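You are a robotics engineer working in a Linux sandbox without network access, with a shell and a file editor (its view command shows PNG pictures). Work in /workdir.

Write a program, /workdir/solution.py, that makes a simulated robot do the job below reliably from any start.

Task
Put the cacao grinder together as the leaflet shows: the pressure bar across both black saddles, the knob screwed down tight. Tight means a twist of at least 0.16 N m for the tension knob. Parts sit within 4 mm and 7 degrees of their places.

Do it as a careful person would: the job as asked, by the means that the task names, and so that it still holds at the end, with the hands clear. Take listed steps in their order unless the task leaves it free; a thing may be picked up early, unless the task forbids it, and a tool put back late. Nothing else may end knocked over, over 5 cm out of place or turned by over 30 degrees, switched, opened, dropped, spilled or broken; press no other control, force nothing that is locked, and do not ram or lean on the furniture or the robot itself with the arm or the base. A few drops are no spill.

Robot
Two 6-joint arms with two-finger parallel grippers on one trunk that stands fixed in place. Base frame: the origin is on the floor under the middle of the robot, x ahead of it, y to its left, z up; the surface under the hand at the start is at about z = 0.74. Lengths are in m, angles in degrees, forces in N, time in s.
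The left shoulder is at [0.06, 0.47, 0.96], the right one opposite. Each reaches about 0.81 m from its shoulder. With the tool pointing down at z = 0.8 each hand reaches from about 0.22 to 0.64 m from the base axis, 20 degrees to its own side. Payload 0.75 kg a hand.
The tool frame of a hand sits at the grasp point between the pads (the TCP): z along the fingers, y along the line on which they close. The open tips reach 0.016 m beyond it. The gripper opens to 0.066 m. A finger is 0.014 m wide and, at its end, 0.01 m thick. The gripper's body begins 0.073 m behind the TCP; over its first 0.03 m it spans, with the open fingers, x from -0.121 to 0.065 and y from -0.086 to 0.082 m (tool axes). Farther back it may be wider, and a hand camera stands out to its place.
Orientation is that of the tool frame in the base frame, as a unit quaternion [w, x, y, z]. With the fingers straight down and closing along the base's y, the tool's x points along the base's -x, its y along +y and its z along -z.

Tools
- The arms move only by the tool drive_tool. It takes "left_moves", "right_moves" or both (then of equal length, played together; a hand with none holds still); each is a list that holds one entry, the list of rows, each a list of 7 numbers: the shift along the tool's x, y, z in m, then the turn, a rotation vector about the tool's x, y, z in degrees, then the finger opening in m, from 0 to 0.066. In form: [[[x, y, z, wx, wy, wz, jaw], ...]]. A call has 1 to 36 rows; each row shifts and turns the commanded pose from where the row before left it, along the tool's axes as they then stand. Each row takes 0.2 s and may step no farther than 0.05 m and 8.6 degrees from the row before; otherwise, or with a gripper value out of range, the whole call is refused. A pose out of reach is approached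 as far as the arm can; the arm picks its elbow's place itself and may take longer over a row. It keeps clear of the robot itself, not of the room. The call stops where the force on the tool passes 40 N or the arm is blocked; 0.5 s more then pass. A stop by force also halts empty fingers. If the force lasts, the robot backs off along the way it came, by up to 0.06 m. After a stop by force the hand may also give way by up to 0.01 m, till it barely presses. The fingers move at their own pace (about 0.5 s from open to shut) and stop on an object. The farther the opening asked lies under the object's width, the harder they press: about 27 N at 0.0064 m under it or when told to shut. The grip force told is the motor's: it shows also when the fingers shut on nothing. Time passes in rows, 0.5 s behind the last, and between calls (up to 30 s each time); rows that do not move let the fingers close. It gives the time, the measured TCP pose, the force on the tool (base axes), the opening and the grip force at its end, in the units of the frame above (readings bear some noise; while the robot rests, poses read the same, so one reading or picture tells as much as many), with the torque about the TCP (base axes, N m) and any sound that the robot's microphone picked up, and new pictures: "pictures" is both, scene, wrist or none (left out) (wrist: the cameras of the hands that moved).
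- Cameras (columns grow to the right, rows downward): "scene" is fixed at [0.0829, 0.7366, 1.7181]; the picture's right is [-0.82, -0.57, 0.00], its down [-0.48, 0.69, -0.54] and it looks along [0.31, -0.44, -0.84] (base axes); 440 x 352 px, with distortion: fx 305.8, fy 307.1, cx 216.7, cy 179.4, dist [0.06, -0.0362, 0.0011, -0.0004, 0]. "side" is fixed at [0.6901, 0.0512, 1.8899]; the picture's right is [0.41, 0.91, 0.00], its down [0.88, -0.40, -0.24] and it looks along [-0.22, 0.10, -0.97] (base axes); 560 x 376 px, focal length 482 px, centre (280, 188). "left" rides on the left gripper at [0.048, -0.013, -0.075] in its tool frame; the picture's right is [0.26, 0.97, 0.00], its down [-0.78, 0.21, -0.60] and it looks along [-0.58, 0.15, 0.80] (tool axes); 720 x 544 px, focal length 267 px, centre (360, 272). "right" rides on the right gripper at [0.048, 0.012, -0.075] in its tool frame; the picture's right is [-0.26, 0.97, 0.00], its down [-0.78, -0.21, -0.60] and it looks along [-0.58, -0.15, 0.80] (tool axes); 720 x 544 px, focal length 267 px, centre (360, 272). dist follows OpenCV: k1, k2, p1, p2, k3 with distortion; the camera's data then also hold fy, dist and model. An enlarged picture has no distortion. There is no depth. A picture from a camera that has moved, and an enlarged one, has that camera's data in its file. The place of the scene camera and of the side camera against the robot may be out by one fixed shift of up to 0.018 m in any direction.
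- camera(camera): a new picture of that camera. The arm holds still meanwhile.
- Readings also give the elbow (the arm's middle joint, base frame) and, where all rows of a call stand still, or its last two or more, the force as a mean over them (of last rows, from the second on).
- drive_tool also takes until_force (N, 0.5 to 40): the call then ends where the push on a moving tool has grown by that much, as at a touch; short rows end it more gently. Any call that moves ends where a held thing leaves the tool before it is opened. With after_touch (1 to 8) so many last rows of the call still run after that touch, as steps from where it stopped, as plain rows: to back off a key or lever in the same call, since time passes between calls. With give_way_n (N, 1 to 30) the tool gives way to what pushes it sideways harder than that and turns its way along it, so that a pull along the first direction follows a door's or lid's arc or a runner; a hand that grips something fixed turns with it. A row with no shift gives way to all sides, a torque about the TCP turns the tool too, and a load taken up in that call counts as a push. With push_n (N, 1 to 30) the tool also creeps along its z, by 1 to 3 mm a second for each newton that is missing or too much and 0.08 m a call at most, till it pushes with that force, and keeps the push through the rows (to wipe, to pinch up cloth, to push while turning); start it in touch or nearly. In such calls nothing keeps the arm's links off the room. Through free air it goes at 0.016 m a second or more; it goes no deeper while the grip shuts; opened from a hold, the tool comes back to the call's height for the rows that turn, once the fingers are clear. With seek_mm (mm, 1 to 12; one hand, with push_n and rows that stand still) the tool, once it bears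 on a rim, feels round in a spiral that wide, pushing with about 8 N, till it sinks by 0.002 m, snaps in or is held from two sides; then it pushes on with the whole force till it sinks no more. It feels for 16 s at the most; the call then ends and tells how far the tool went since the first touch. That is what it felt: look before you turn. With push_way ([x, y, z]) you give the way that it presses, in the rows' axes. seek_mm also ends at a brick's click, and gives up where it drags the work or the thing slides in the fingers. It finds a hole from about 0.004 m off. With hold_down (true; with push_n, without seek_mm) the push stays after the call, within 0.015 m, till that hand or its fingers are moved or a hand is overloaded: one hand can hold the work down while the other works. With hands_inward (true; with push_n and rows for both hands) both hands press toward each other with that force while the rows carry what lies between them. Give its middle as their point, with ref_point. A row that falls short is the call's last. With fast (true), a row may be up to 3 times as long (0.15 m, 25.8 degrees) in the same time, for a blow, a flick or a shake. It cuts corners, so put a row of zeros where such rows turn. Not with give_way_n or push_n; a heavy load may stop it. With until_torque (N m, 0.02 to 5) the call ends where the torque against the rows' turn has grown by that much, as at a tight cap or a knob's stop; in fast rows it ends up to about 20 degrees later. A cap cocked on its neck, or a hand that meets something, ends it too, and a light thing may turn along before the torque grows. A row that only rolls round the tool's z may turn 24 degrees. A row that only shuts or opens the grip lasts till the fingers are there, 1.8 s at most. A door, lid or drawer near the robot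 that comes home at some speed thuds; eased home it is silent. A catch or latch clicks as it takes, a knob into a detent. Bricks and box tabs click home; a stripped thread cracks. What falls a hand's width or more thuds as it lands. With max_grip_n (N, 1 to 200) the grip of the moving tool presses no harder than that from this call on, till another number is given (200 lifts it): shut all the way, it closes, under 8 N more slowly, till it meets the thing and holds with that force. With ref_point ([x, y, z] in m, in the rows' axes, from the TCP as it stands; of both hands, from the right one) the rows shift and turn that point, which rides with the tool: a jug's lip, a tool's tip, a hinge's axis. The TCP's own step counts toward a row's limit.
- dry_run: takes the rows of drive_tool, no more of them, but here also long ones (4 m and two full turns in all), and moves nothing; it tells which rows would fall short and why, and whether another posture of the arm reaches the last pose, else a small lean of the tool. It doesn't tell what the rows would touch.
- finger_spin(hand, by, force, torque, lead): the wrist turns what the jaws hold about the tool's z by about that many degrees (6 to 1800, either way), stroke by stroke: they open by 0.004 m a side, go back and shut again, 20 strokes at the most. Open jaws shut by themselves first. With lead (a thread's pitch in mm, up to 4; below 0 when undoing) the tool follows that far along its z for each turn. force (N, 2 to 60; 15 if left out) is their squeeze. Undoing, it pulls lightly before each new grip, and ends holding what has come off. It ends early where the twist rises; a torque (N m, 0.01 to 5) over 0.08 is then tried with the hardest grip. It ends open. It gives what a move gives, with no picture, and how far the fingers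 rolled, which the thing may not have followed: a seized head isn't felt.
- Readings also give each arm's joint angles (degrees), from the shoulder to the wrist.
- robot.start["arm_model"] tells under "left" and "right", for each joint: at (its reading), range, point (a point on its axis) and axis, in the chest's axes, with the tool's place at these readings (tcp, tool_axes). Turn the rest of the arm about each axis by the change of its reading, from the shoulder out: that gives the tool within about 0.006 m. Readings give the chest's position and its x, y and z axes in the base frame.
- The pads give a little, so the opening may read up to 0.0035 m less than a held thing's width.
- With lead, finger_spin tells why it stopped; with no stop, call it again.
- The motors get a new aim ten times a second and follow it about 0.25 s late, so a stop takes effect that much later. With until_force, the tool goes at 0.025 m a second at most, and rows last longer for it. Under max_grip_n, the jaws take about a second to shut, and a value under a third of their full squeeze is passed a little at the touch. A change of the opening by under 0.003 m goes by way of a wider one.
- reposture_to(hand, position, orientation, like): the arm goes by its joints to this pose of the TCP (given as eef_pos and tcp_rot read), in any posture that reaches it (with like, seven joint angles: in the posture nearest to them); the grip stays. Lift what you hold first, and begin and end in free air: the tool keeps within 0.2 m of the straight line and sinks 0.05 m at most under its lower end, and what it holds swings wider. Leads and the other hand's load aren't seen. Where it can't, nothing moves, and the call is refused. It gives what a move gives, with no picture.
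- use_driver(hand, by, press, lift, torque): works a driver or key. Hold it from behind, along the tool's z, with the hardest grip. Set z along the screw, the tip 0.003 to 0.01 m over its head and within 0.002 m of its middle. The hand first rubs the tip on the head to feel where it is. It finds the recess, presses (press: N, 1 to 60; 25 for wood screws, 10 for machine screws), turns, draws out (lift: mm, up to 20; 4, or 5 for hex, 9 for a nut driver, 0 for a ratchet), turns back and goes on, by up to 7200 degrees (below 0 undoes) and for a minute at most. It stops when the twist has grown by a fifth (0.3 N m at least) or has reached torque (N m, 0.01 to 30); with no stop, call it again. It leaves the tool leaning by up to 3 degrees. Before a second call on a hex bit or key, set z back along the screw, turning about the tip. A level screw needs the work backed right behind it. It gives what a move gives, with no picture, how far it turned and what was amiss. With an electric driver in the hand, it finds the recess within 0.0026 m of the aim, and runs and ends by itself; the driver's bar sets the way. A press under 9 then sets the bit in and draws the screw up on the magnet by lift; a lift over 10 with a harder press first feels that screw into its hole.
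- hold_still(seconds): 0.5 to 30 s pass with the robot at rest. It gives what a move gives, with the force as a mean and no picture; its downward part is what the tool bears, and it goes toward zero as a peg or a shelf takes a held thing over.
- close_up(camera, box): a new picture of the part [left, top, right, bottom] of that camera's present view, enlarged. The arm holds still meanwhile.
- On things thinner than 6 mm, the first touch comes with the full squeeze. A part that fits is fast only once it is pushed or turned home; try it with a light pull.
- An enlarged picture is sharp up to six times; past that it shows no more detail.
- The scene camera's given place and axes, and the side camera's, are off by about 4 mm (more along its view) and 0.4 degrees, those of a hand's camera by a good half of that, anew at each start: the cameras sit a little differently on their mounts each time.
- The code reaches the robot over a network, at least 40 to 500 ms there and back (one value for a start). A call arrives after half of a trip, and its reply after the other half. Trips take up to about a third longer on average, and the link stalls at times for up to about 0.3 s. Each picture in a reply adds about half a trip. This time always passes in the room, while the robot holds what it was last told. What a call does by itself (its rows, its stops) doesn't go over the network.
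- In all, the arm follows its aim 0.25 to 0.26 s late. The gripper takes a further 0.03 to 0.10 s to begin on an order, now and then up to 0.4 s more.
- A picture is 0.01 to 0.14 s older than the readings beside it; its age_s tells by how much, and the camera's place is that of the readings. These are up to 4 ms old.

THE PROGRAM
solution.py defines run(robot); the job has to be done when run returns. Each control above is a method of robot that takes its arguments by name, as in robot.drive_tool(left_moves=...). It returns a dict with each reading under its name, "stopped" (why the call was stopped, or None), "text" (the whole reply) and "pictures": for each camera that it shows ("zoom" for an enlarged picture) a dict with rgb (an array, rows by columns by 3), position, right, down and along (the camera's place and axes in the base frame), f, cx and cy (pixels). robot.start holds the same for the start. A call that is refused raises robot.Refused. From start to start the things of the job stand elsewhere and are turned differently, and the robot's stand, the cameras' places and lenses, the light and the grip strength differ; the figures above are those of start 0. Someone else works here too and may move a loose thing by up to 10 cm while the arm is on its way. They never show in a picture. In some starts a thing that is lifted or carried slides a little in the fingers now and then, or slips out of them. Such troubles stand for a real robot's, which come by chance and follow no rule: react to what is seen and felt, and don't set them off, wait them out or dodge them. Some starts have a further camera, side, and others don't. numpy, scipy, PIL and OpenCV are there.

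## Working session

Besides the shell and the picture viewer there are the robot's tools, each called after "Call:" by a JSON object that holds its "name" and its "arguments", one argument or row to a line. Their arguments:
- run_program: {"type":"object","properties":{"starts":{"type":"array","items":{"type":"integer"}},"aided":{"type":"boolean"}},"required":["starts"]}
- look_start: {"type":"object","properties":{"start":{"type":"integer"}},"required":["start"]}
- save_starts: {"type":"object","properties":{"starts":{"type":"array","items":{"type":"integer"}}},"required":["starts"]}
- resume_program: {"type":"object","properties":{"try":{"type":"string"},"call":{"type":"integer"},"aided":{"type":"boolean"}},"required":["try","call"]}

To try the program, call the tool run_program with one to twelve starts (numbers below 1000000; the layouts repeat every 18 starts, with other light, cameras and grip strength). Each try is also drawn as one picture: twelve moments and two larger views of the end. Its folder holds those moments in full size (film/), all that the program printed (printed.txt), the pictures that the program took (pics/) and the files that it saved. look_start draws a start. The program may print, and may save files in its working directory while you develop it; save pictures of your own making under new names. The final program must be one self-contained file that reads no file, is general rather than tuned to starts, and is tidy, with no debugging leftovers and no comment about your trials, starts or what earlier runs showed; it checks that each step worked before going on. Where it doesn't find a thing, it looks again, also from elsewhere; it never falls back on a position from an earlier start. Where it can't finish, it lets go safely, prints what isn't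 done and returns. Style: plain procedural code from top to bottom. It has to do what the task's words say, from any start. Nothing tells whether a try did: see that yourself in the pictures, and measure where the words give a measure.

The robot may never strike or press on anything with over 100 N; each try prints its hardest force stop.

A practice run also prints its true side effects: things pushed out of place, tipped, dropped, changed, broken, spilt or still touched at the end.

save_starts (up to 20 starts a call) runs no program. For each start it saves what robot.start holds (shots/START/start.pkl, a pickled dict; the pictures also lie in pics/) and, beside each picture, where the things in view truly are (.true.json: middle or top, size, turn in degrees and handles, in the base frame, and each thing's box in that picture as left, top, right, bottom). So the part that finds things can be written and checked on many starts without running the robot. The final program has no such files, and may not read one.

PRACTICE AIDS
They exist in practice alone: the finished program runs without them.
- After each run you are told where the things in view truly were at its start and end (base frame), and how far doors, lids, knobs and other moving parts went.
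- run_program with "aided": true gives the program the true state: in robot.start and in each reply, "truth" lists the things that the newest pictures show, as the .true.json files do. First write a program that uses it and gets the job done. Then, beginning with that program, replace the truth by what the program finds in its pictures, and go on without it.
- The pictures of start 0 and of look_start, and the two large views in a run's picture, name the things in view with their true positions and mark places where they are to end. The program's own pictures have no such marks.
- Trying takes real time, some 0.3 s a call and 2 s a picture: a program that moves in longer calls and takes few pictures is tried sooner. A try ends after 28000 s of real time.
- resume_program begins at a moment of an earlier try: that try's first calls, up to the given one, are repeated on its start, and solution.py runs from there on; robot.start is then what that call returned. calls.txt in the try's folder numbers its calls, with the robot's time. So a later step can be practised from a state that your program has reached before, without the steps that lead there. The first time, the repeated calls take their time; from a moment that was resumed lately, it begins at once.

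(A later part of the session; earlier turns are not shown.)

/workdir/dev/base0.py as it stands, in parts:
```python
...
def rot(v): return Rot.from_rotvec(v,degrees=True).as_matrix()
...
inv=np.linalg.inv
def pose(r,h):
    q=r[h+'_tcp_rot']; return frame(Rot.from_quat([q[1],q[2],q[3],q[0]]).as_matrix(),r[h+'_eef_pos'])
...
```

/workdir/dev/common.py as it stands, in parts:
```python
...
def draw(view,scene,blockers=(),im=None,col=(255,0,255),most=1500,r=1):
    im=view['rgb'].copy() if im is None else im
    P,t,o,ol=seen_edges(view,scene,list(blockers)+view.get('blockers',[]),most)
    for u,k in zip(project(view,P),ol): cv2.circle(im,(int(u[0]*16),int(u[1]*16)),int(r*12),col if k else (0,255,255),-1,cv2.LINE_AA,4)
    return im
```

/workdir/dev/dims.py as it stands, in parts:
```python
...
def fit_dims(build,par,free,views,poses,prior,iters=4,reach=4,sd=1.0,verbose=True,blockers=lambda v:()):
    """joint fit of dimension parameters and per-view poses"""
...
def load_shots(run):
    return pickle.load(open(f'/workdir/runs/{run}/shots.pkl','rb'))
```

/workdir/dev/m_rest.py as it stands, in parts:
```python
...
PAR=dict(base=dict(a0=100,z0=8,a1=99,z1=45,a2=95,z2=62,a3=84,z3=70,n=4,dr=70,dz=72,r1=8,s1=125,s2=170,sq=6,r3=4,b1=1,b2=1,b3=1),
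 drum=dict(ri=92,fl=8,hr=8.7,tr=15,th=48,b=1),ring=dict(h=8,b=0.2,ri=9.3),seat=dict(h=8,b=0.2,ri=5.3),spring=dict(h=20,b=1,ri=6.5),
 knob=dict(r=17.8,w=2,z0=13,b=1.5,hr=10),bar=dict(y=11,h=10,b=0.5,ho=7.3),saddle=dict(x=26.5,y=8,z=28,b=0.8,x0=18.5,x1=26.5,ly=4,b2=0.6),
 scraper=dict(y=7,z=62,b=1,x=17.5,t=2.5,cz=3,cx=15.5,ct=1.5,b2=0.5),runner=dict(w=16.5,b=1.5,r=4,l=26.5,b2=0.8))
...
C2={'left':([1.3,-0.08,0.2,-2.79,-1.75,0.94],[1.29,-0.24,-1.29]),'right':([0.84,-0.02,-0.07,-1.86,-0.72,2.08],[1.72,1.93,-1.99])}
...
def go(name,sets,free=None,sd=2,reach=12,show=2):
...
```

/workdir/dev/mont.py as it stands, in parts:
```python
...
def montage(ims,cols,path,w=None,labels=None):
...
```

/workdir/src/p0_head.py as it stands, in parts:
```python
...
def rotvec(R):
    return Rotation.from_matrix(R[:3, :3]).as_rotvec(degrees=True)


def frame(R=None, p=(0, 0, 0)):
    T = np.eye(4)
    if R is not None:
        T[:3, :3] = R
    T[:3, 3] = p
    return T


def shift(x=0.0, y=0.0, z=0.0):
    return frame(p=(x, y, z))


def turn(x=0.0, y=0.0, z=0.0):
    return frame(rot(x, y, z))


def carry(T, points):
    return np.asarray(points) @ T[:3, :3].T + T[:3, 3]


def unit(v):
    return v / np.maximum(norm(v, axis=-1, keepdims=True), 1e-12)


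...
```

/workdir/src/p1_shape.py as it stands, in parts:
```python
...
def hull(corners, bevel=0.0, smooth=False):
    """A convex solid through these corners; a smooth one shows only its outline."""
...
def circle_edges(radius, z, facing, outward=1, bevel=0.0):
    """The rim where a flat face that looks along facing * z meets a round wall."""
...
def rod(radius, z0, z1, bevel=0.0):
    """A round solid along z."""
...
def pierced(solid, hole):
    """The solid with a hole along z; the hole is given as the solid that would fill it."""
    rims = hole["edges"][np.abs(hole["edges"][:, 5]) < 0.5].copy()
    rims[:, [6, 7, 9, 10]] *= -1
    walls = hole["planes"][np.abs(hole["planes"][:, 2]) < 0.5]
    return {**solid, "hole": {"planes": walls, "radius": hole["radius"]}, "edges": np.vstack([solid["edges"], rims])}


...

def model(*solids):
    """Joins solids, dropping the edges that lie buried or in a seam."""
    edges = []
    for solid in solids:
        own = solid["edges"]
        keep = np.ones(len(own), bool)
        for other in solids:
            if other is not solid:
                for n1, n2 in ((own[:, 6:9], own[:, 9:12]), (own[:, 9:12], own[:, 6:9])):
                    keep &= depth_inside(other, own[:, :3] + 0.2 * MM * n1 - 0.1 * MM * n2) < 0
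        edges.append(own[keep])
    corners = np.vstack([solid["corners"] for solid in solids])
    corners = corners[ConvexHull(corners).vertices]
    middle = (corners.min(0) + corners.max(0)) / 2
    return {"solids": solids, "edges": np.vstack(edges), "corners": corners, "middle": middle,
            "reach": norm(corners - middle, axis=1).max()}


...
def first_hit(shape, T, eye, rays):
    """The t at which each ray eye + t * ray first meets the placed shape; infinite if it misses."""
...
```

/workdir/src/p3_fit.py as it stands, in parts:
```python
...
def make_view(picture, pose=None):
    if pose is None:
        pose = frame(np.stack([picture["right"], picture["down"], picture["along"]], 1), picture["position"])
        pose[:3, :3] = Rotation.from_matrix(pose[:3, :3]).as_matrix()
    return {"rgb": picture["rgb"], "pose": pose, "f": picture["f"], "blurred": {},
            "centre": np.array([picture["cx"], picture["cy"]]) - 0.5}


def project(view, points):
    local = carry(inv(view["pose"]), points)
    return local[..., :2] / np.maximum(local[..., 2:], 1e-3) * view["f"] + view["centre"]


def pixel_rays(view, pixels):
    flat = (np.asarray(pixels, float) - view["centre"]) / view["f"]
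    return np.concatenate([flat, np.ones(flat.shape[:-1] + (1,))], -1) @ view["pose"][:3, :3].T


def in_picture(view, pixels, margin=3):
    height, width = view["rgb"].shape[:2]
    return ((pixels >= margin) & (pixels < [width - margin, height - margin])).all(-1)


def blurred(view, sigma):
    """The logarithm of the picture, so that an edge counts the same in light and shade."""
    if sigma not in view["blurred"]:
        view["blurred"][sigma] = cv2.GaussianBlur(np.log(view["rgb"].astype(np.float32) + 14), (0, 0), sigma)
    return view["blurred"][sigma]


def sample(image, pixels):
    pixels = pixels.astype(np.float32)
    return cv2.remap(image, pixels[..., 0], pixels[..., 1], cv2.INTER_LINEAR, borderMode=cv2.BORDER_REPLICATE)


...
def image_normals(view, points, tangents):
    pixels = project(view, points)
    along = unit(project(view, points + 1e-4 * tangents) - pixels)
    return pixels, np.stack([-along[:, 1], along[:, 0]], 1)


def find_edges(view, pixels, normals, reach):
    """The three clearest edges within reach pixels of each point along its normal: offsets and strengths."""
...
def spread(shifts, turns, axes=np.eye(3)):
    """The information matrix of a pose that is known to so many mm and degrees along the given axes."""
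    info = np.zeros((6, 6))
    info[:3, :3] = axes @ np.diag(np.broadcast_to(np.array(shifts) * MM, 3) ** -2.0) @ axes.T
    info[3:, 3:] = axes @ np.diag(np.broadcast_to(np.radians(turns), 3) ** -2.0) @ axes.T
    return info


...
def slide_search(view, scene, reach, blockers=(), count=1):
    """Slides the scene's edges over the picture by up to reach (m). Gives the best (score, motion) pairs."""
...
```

View /workdir/pics/a.png

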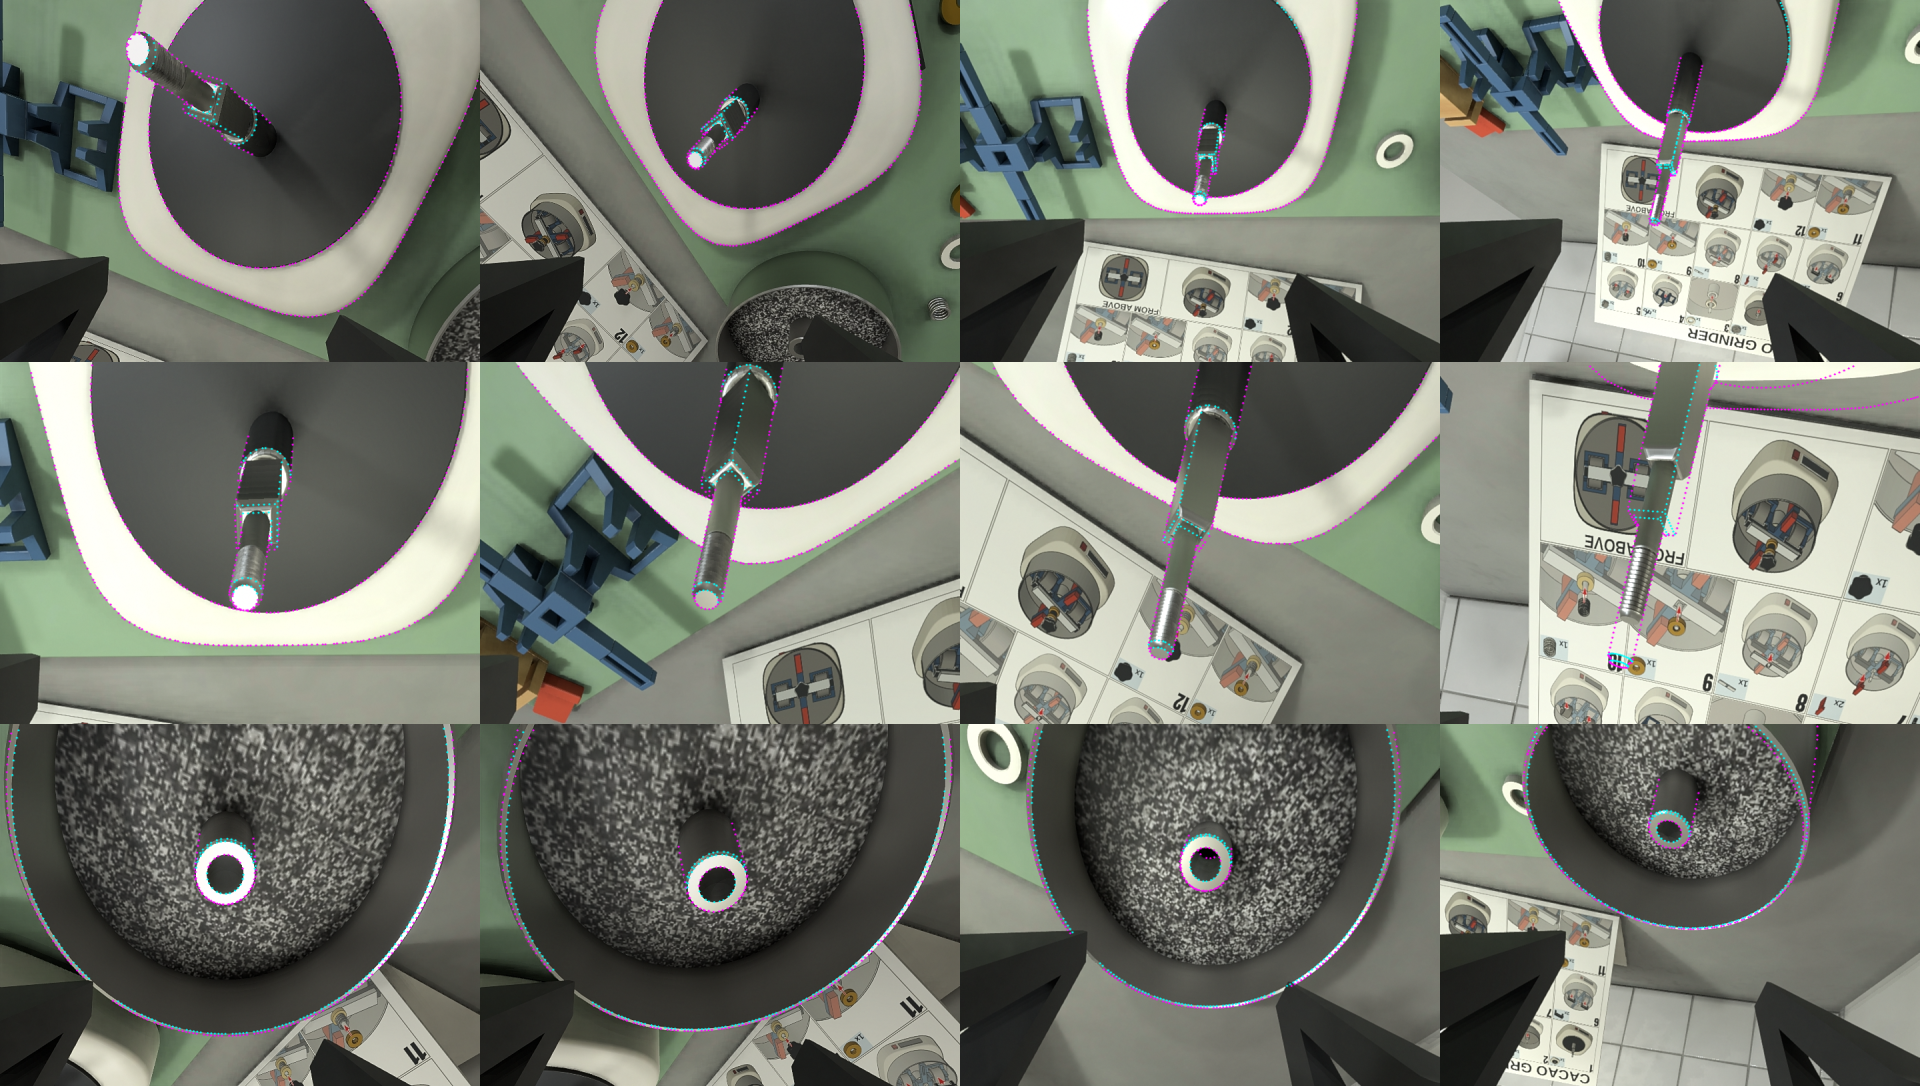

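```bash
cd /workdir; python - <<'E'
s=open('src/p1_shape.py').read()
s=s.replace('''def model(*solids):
    """Joins solids, dropping the edges that lie buried or in a seam."""
    edges = []
''','''def model(*solids, creases=()):
    """Joins solids, dropping the edges that lie buried or in a seam; creases are further edges to look for."""
    edges = list(creases)
''')
open('src/p1_shape.py','w').write(s)
E
cat > dev/t12.py <<'E'
import m_rest
from m_rest import *
def at(x,y,z,yaw=0): return frame(rot(z=yaw),[x,y,z])
def drum(p): return model(pierced(rod(95,0,72),rod(p['ri'],0,72)),pierced(rod(p['ri'],0,p['fl']),rod(p['hr'],0,p['fl'])),pierced(rod(p['tr'],p['fl'],p['t0']),rod(p['hr'],p['fl'],p['t0'])),pierced(rod(p['t1'],p['t0'],p['th']),rod(p['hr'],p['t0'],p['th'])),creases=[circle_edges(p['ri'],p['fl'],1,-1)])
m_rest.drum=drum
for fl in(4,8,12):
    PAR['drum']=dict(ri=93,fl=fl,hr=9.4,tr=15.8,t0=49,t1=15,th=50.3)
    im,V,P,p=go('drum',[('005_start2',range(13,24,2),C2,at(.577,.451,.754),(0,)),('007_start8',range(51,58,2),None,at(.57,.638,.754),(0,))],reach=10)
S=load_shots('007_start8')
montage([S[i][4]['rgb'] for i in (1,3,5,7,9,11,13,14,15,19,23,27)],4,'/workdir/pics/a.png',w=480,labels=(1,3,5,7,9,11,13,14,15,19,23,27))
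E
cd dev; python t12.py
```

```text
drum
share [0.74 0.64 0.71 0.7  0.69 0.69 0.65 0.62 0.64 0.66]
ri=93.10(0.05) fl=4.33(0.13) hr=9.33(0.05) tr=15.76(0.04) t0=49.26(0.13) t1=15.21(0.04) th=50.46(0.11)
   {'ri': 93.08, 'fl': 4.53, 'hr': 9.32, 'tr': 15.73, 't0': 49.17, 't1': 15.14, 'th': 50.49}
drum
share [0.74 0.65 0.71 0.69 0.69 0.69 0.64 0.61 0.64 0.66]
ri=93.14(0.05) fl=8.10(0.13) hr=9.35(0.06) tr=15.77(0.04) t0=49.27(0.13) t1=15.21(0.04) th=50.47(0.11)
   {'ri': 93.12, 'fl': 8.28, 'hr': 9.34, 'tr': 15.74, 't0': 49.17, 't1': 15.15, 'th': 50.5}
drum
share [0.74 0.65 0.72 0.71 0.72 0.7  0.67 0.61 0.64 0.66]
ri=93.13(0.05) fl=12.02(0.12) hr=9.34(0.05) tr=15.78(0.04) t0=49.25(0.13) t1=15.22(0.04) th=50.43(0.12)
   {'ri': 93.09, 'fl': 12.46, 'hr': 9.34, 'tr': 15.75, 't0': 49.15, 't1': 15.14, 'th': 50.46}
```

View /workdir/pics/a.png

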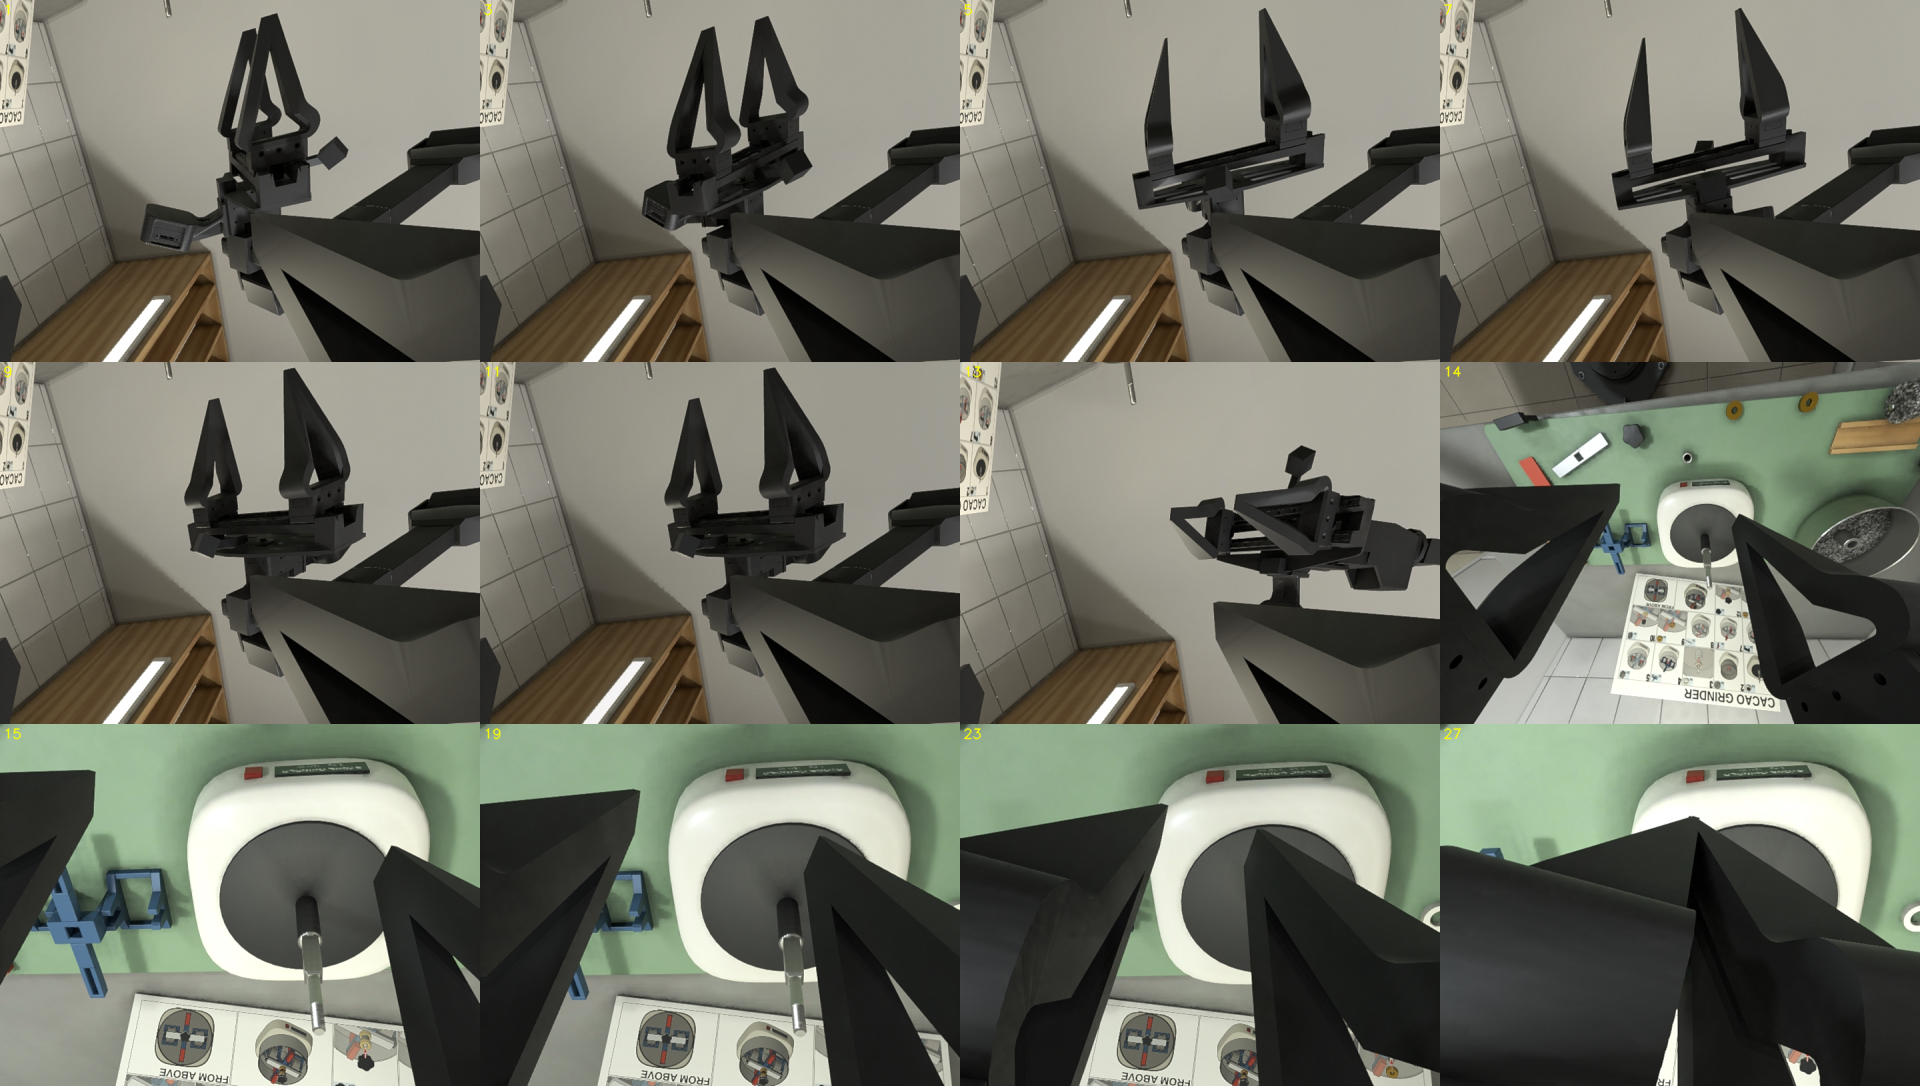

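```bash
cd /workdir; cat > dev/t13.py <<'E'
import m_rest
from m_rest import *
S=load_shots('007_start8')
def fing(p,jaw,s):
    y=jaw/2
    return hull([(x,s*(y+d),z) for x,d,z in[(p['t0'],p['ti'],p['zt']),(p['t1'],p['ti'],p['zt']),(p['t0'],p['tt'],p['zt']),(p['t1'],p['tt'],p['zt']),(p['x0'],p['gi'],-35),(p['x1'],p['gi'],-35),(p['x0'],p['bt'],-35),(p['x1'],p['bt'],-35)]])
def hand(p,jaw=65.8):
    M=model(*[fing(p,jaw,s) for s in(1,-1)]); M['edges']=M['edges'][M['edges'][:,2]>-0.033]; return M
p=dict(t0=-5,t1=5,ti=0,tt=2,zt=16,x0=-21,x1=21,gi=0,bt=15)
V=[];P=[];ims=[]
for i in (1,3,5,7,9,11,13):
    v=make_view(S[i][4]); T=b0.pose(S[i][3],'left'); M=hand(p); c=T[:3,3]
    r=[(sc,mo@U) for U in [shift(*c)@turn(a,b,g)@shift(*-c)@T for a in(-4,0,4) for b in(-4,0,4) for g in(-4,0,4)] for sc,mo in slide_search(v,[(M,U)],0.05)]
    U=max(r,key=lambda x:x[0])[1]; mo,s,_=fit([v],[(M,U)],spread(20,5),0.006); V.append(v);P.append(mo@U)
for i in(14,15,16,17):
    v=make_view(S[i][4]); T=b0.pose(S[i][3],S[i][1]); print(S[i][:3],S[i][3][S[i][1]+'_gripper_width']); mo,s,_=fit([v],[(M,T)],spread(3,0.5),0.004); V.append(v);P.append(mo@T)
for k in range(2): p,P=fit_dims(hand,p,[k for k in p if k not in('zt',)],V,P,spread(4,2),iters=5,reach=10,sd=2)
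M=hand(p)
for i,T in zip((14,15,16,17),P[-4:]):
    E=inv(b0.pose(S[i][3],S[i][1]))@T; print(E[:3,3]*1000,rotvec(E))
montage([draw(v,[(M,T)],most=500) for v,T in zip(V,P)][:12],4,'/workdir/pics/a.png',w=480)
pickle.dump((V,P,p),open('/tmp/hand.pkl','wb'))
E
cd dev; python t13.py
```

```text
('jaw', 'left', 1) 0.066
('jaw', 'left', 2.5) 0.066
('jaw', 'right', 1) 0.0659
('jaw', 'right', 2.5) 0.0659
share [0.92 0.57 0.56 0.71 0.6  0.6  0.57 0.6  0.5  0.61 0.52]
t0=-5.40(0.87) t1=4.44(0.85) ti=0.69(0.27) tt=2.33(0.28) x0=-19.11(0.89) x1=20.13(0.86) gi=-0.52(0.26) bt=15.26(0.32)
share [0.92 0.57 0.54 0.68 0.6  0.6  0.57 0.59 0.52 0.6  0.53]
t0=-5.66(0.87) t1=4.21(0.85) ti=1.26(0.26) tt=2.00(0.29) x0=-18.93(0.89) x1=20.25(0.86) gi=-0.69(0.27) bt=15.08(0.32)
[ 3.7482 -1.398   2.8229] [-1.7271  3.4561 -1.1298]
[ 5.6874  0.5866 -1.1238] [5.641  1.3493 1.6103]
[ 0.1461 -0.7194  7.8322] [1.9523 3.1116 1.0468]
[ 3.6037 -0.428  -0.4344] [-5.0876  0.7574 -0.7435]
```

View /workdir/pics/a.png

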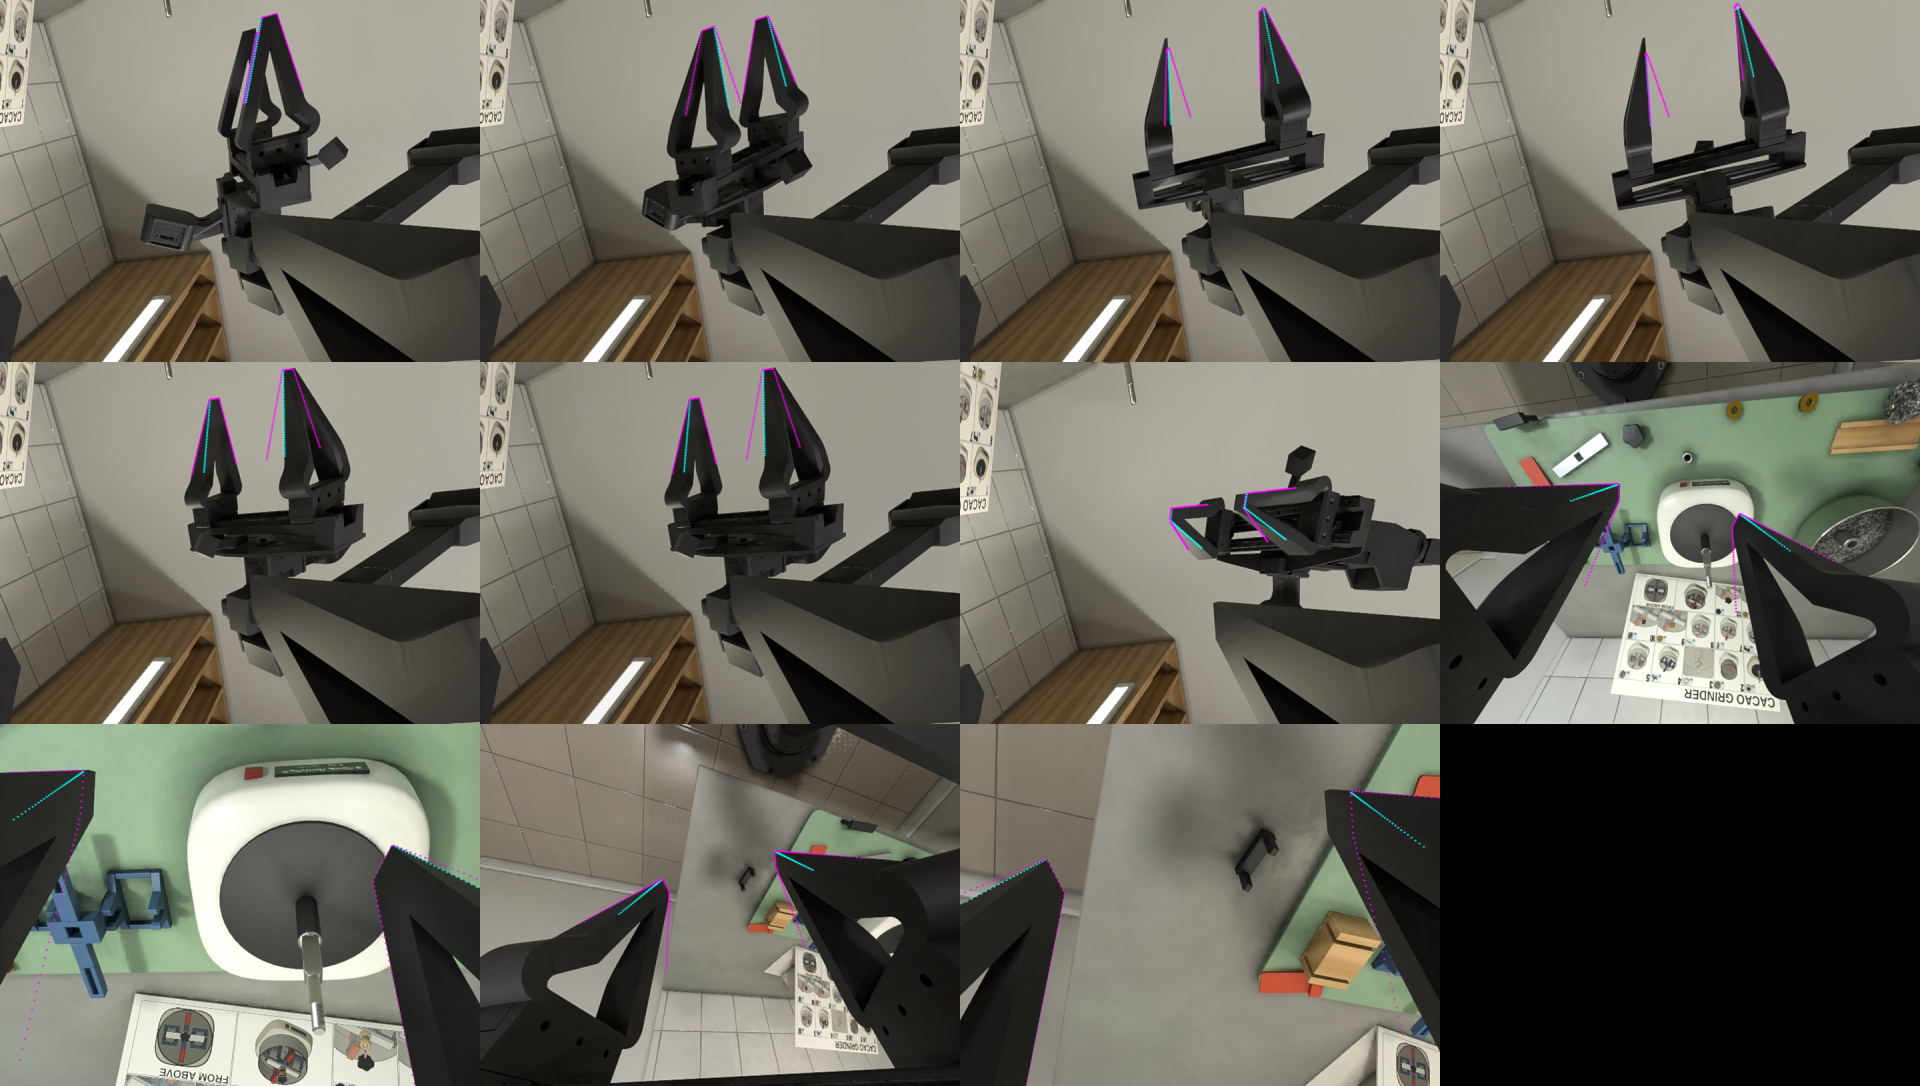

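```bash
cd /workdir; cat > dev/t14.py <<'E'
from m_rest import *
from scipy.optimize import least_squares
S=load_shots('007_start8')
ims=[S[i][4]['rgb'] for i in (15,17)]
v=[cv2.resize(np.clip((S[i][4]['rgb'][:330,150:560].astype(float)/255)**0.55*300,0,255).astype(np.uint8),(720,544)) for i in (1,5)]
ims=[np.clip((x.astype(float)/255)**0.55*300,0,255) for x in ims]+v
montage(ims,2,'/workdir/pics/a.png')
E
cd dev; python t14.py
```

```text
(no output)
```

View /workdir/pics/a.png

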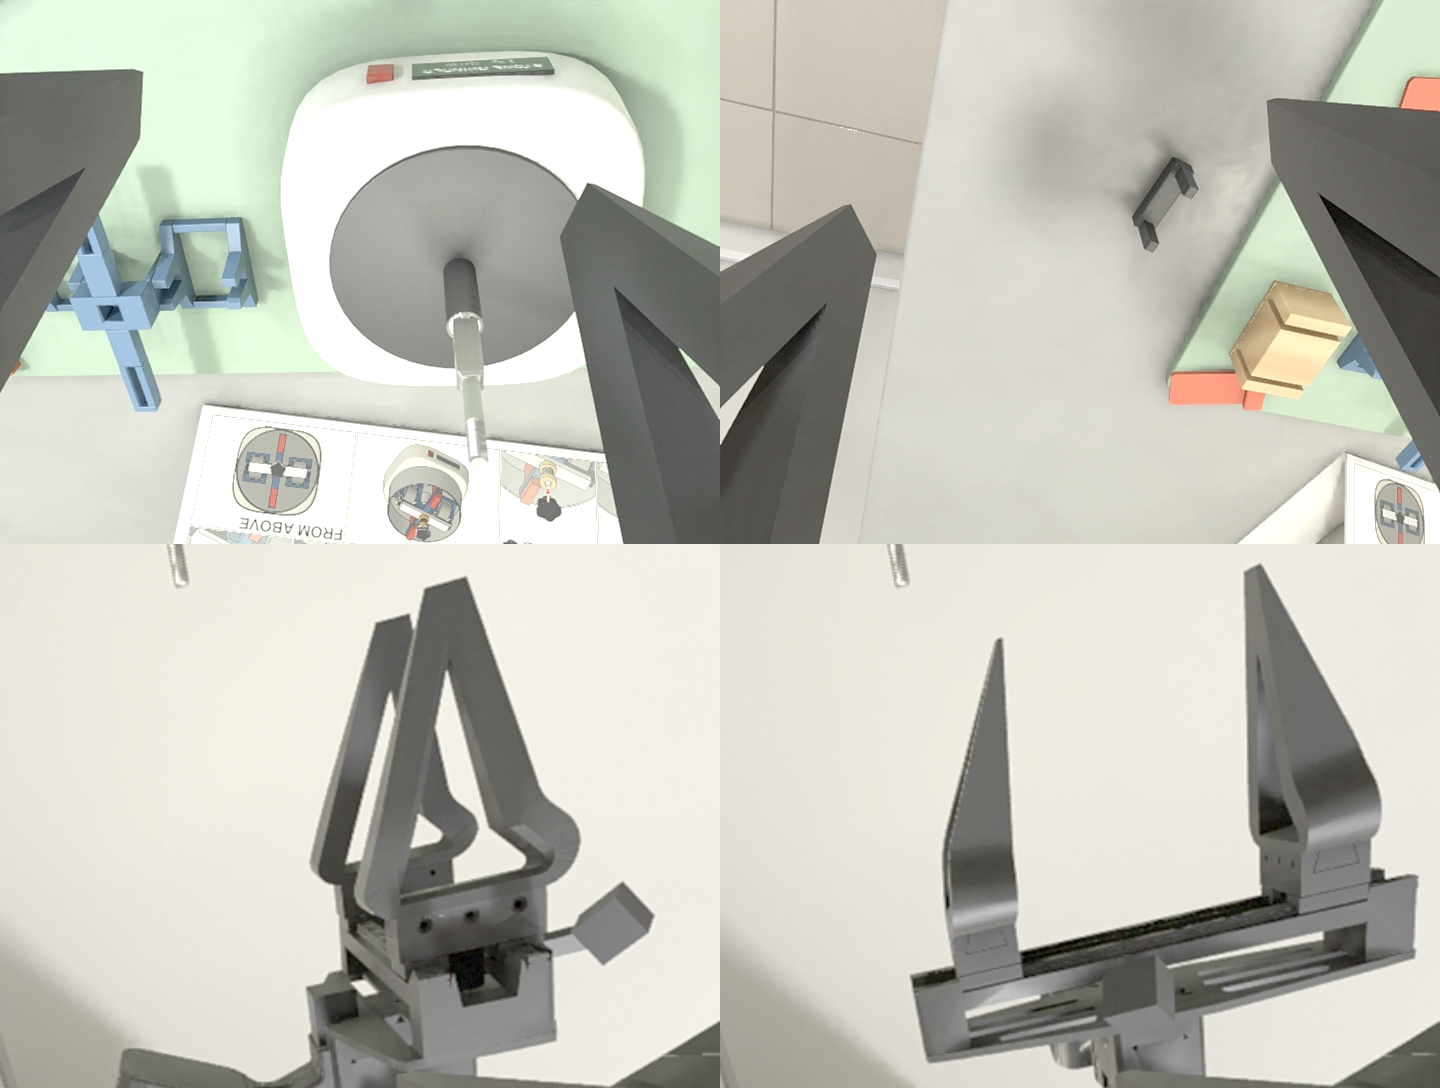

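```bash
cd /workdir; cat > dev/t15.py <<'E'
from m_rest import *
from scipy.optimize import least_squares
S=load_shots('007_start8')
# tip corners by hand for id 15 / 17 and line-fit for the rest
def lines(p,jaw,s):
    ti,tt,t0,t1,zt,gi,bt,x0,x1=p; y=jaw/2
    A=np.array([[t1,s*(y+ti),zt],[t0,s*(y+ti),zt],[t1,s*(y+tt),zt]]); B=np.array([[x1,s*(y+gi),-35],[x0,s*(y+gi),-35],[x1,s*(y+bt),-35]])
    segs=[(A[0],A[1]),(A[1],A[1]+(B[1]-A[1])*0.5),(A[2],A[2]+(B[2]-A[2])*0.5),(A[0],A[2])]
    P=np.vstack([a+(b-a)*np.linspace(0.15,0.85,12)[:,None] for a,b in segs]); T=np.vstack([np.tile(unit(b-a),(12,1)) for a,b in segs])
    return P*MM,T
ids=[15,17,19,21,23,25]
V=[]
for i in ids:
    v=make_view(S[i][4]); h=S[i][1]; v['pose']=inv(b0.pose(S[i][3],h))@v['pose']; v['h']=h; v['jaw']=S[i][3][h+'_gripper_width']*1000; V.append(v); print(h,v['jaw'],v['pose'][:3,3]*1000)
x=np.r_[0,1.8,-5,5,16,0,15,-19.5,19.5,np.zeros(6)]
def pts(x,v):
    P,T=zip(*[lines(x[:9],v['jaw'],s) for s in(1,-1)]); return np.vstack(P)+(x[9:12] if v['h']=='left' else x[12:15])*MM,np.vstack(T)
x0=x.copy()
for reach in(50,40,25,14,8,5,4):
    M=[]
    for v in V:
        P,T=pts(x,v); u,n=image_normals(v,P,T); off,st=find_edges(v,u,n,reach)
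        g=blurred(v,2.0).mean(2); dark=np.minimum(*[sample(g,u[:,None]+(off+k)[...,None]*n[:,None]) for k in(-5,5)])<np.log(50+14)
        st=st*dark*np.exp(-0.5*(off/reach)**2); j=st.argmax(1); r=np.arange(len(j)); M.append((n,(u*n).sum(1)+off[r,j],st[r,j]))
    def res(x): return np.r_[np.concatenate([((project(v,pts(x,v)[0])*n).sum(1)-t)*w for v,(n,t,w) in zip(V,M)]),(x-x0)/np.r_[3,3,1,1,0.1,3,3,3,3,[2]*6]]
    x=least_squares(res,x,loss='soft_l1',f_scale=max(reach/10,0.7)).x; print(reach,x.round(2),np.median(abs(res(x))))
ims=[]
for v in V:
    im=v['rgb'].copy()
    for u in project(v,pts(x,v)[0]): cv2.circle(im,(int(u[0]),int(u[1])),2,(255,0,255),-1)
    ims.append(im)
montage(ims,3,'/workdir/pics/a.png',w=480)
E
cd dev; python t15.py
```

```text
left 66.0 [ 46.683  -12.0107 -74.6875]
right 65.9 [ 47.3551  12.0847 -74.3106]
left 40.099999999999994 [ 46.8181 -11.7178 -74.6909]
right 40.2 [ 47.5576  12.2471 -74.4119]
left 19.7 [ 46.6451 -11.8381 -74.5801]
right 19.900000000000002 [ 47.521   12.1105 -74.4129]
50 [  1.54   3.47  -4.79   5.59  16.02   5.43  25.33 -19.13  14.28   2.24  -0.57   3.74  -1.05  -1.55   9.37] 1.8854065803499165
40 [  1.02   2.75  -4.64   5.5   16.02   5.61  19.52 -21.27  18.08   2.95  -0.55   3.27  -0.75  -1.43   8.66] 1.0026583353988856
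25 [  0.87   2.3   -4.59   5.63  16.02   5.89  19.81 -22.35  17.62   3.08  -0.49   2.96  -0.55  -1.38   8.23] 0.8790583122182443
14 [  0.65   2.16  -4.55   5.62  16.01   5.88  20.73 -22.77  17.19   3.38  -0.48   2.35  -0.24  -1.35   7.58] 0.7405851844657555
8 [  0.5    1.92  -4.63   5.55  16.01   5.68  21.64 -22.64  16.75   3.66  -0.47   1.99   0.04  -1.34   7.22] 0.5047084898396546
5 [  0.44   1.85  -4.64   5.53  16.     5.48  22.02 -22.35  16.58   3.76  -0.47   1.84   0.16  -1.34   7.03] 0.43783171820841643
4 [  0.38   1.82  -4.62   5.51  16.     4.92  22.32 -21.38  16.44   3.84  -0.47   1.69   0.27  -1.33   6.8 ] 0.41585515075909535
```

View /workdir/pics/a.png

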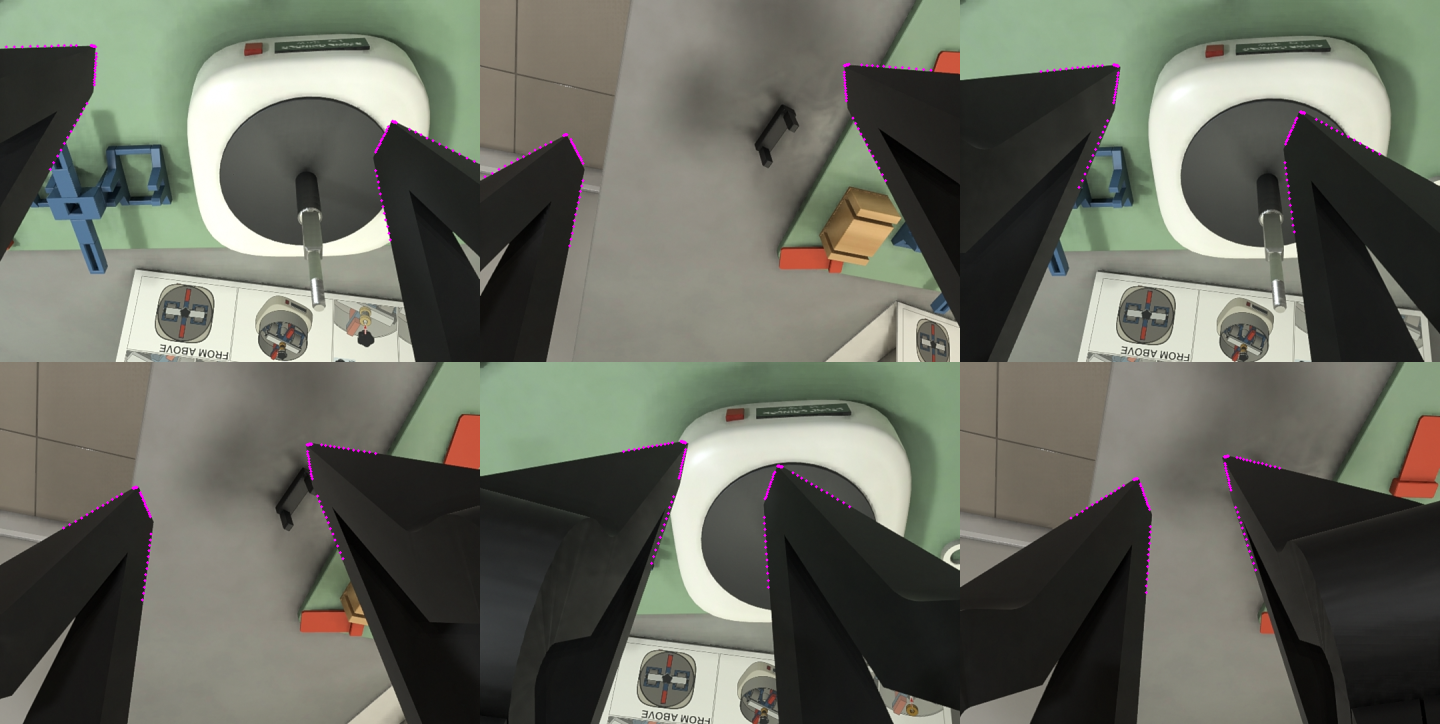

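```bash
cd /workdir; cat > dev/t16.py <<'E'
from m_rest import *
from scipy.optimize import least_squares
S=load_shots('007_start8')
def fing(p,jaw,s):
    ti,tt,t0,t1,zt,gi,bt,x0,x1=p; y=jaw/2
    return hull([(x,s*(y+d),z) for x,d,z in[(t0,ti,zt),(t1,ti,zt),(t0,tt,zt),(t1,tt,zt),(x0,gi,-35),(x1,gi,-35),(x0,bt,-35),(x1,bt,-35)]])
def lines(p,jaw):
    ti,tt,t0,t1,zt,gi,bt,x0,x1=p; y=jaw/2; out=[]
    for s in(1,-1):
        A=np.array([[t1,s*(y+ti),zt],[t0,s*(y+ti),zt],[t0,s*(y+tt),zt],[t1,s*(y+tt),zt]]); B=np.array([[x1,s*(y+gi),-35],[x0,s*(y+gi),-35],[x0,s*(y+bt),-35],[x1,s*(y+bt),-35]])
        out+=[(A[k],A[(k+1)%4]) for k in range(4)]+[(A[k],B[k]) for k in range(4)]
    P=np.vstack([a+(b-a)*np.linspace(0.08,0.92,12)[:,None] for a,b in out]); T=np.vstack([np.tile(unit(b-a),(12,1)) for a,b in out])
    return P*MM,T
p0=np.r_[0.3,1.8,-5,5,16,5,21,-19.5,19.5]
V=[];X=[]
for i in (1,3,5,7,9,11,13):
    v=make_view(S[i][4]); T=b0.pose(S[i][3],'left'); M=model(*[fing(p0,66,s) for s in(1,-1)]); M['edges']=M['edges'][M['edges'][:,2]>-0.033]; c=T[:3,3]
    r=[(sc,mo@U) for U in [shift(*c)@turn(a,b,g)@shift(*-c)@T for a in(-4,0,4) for b in(-4,0,4) for g in(-4,0,4)] for sc,mo in slide_search(v,[(M,U)],0.05)]
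    U=max(r,key=lambda x:x[0])[1]; mo,s,_=fit([v],[(M,U)],spread(20,5),0.006); print(round(s,2),end=' '); v['pose']=inv(mo@U)@v['pose']; v['jaw']=66; v['k']=len(V)+2; V.append(v)
for i in [14,15,16,17,18,19,20,21,22,23,24,25]:
    v=make_view(S[i][4]); h=S[i][1]; v['pose']=inv(b0.pose(S[i][3],h))@v['pose']; v['k']=int(h=='right'); v['jaw']=S[i][3][h+'_gripper_width']*1000; V.append(v)
x0=np.r_[p0,np.zeros(9*6)]; x=x0.copy(); x[9:12]=3.8,-.5,1.7; x[15:18]=.3,-1.3,6.8
sd=np.r_[3,3,1,1,0.01,3,3,3,3,np.tile([3,3,3,.25,.25,.25],2),np.tile([10,10,10,3,3,3],7)]; sd[0]=3
def mot(x,v): m=x[9+6*v['k']:15+6*v['k']]; return frame(rot(*m[3:]),m[:3]*MM)
for reach in(12,9,6,5,4,4,4):
    M=[]
    for v in V:
        P,T=lines(x[:9],v['jaw']); m=mot(x,v); H=model(*[fing(x[:9],v['jaw'],s) for s in(1,-1)]); P=carry(m,P); u,n=image_normals(v,P,T@m[:3,:3].T); off,st=find_edges(v,u,n,reach)
        eye=v['pose'][:3,3]; sil=np.array([np.isinf(first_hit(H,m,eye,pixel_rays(v,u+k*n))) for k in(-1,1)]).any(0)&in_picture(v,u)&((P[:,2]>-0.015)|(v['k']>1))
        st=st*sil[:,None]*np.exp(-0.5*(off/reach)**2); j=st.argmax(1); r=np.arange(len(j)); M.append((n,(u*n).sum(1)+off[r,j],st[r,j]))
    def res(x): return np.r_[np.concatenate([((project(v,carry(mot(x,v),lines(x[:9],v['jaw'])[0]))*n).sum(1)-t)*w for v,(n,t,w) in zip(V,M)]),(x-x0)/sd,(x[2]+x[3])/0.05]
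    x=least_squares(res,x,loss='soft_l1',f_scale=0.7,max_nfev=8).x; r=res(x); print(reach,x[:21].round(2),np.median(abs(r[r!=0])))
ims=[]
for v in V[:7:2]+V[8:16:2]:
    H=model(*[fing(x[:9],v['jaw'],s) for s in(1,-1)]); ims.append(draw(v,[(H,mot(x,v))],most=400))
montage(ims,4,'/workdir/pics/a.png',w=480)
pickle.dump([(v['pose'],mot(x,v)) for v in V],open('/tmp/hand.pkl','wb'))
E
cd dev; python t16.py
```

```text
0.75 0.66 0.78 0.89 0.63 0.63 0.76 12 [  0.07   1.85  -4.99   5.11  15.66   5.04  23.   -21.11  17.82   4.3   -0.35   0.86   0.73   1.93   0.09   0.73  -1.36   5.78  -0.13   1.96  -0.06] 0.43304078790554734
9 [  0.05   1.73  -5.02   5.01  15.91   5.1   23.67 -21.57  17.28   4.35  -0.37   0.51   0.67   1.98   0.11   0.85  -1.38   5.45  -0.18   1.93  -0.08] 0.3407159860300072
6 [  0.06   1.73  -5.     5.    15.99   5.09  23.69 -21.6   17.28   4.34  -0.36   0.49   0.66   1.93   0.13   0.84  -1.38   5.43  -0.18   1.92  -0.08] 0.3155190404888977
5 [  0.06   1.79  -4.98   5.    16.01   5.16  24.84 -23.33  15.2    4.78  -0.35   0.43   0.69   0.14   0.11   1.28  -1.39   5.33  -0.25   0.23  -0.06] 0.27266878230867836
4 [  0.06   1.79  -5.01   5.01  16.     5.15  25.33 -23.35  15.03   4.8   -0.33   0.4    0.77   0.11   0.14   1.29  -1.39   5.28  -0.27   0.26  -0.05] 0.26297973181758044
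4 [  0.06   1.78  -5.02   5.02  16.     5.14  25.52 -23.27  14.97   4.78  -0.33   0.4    0.77   0.11   0.14   1.27  -1.39   5.28  -0.27   0.27  -0.04] 0.27029049929652643
4 [  0.06   1.77  -5.03   5.03  16.     5.17  25.46 -23.33  14.99   4.78  -0.32   0.39   0.78   0.1    0.14   1.27  -1.4    5.27  -0.27   0.26  -0.04] 0.271627926858365
```

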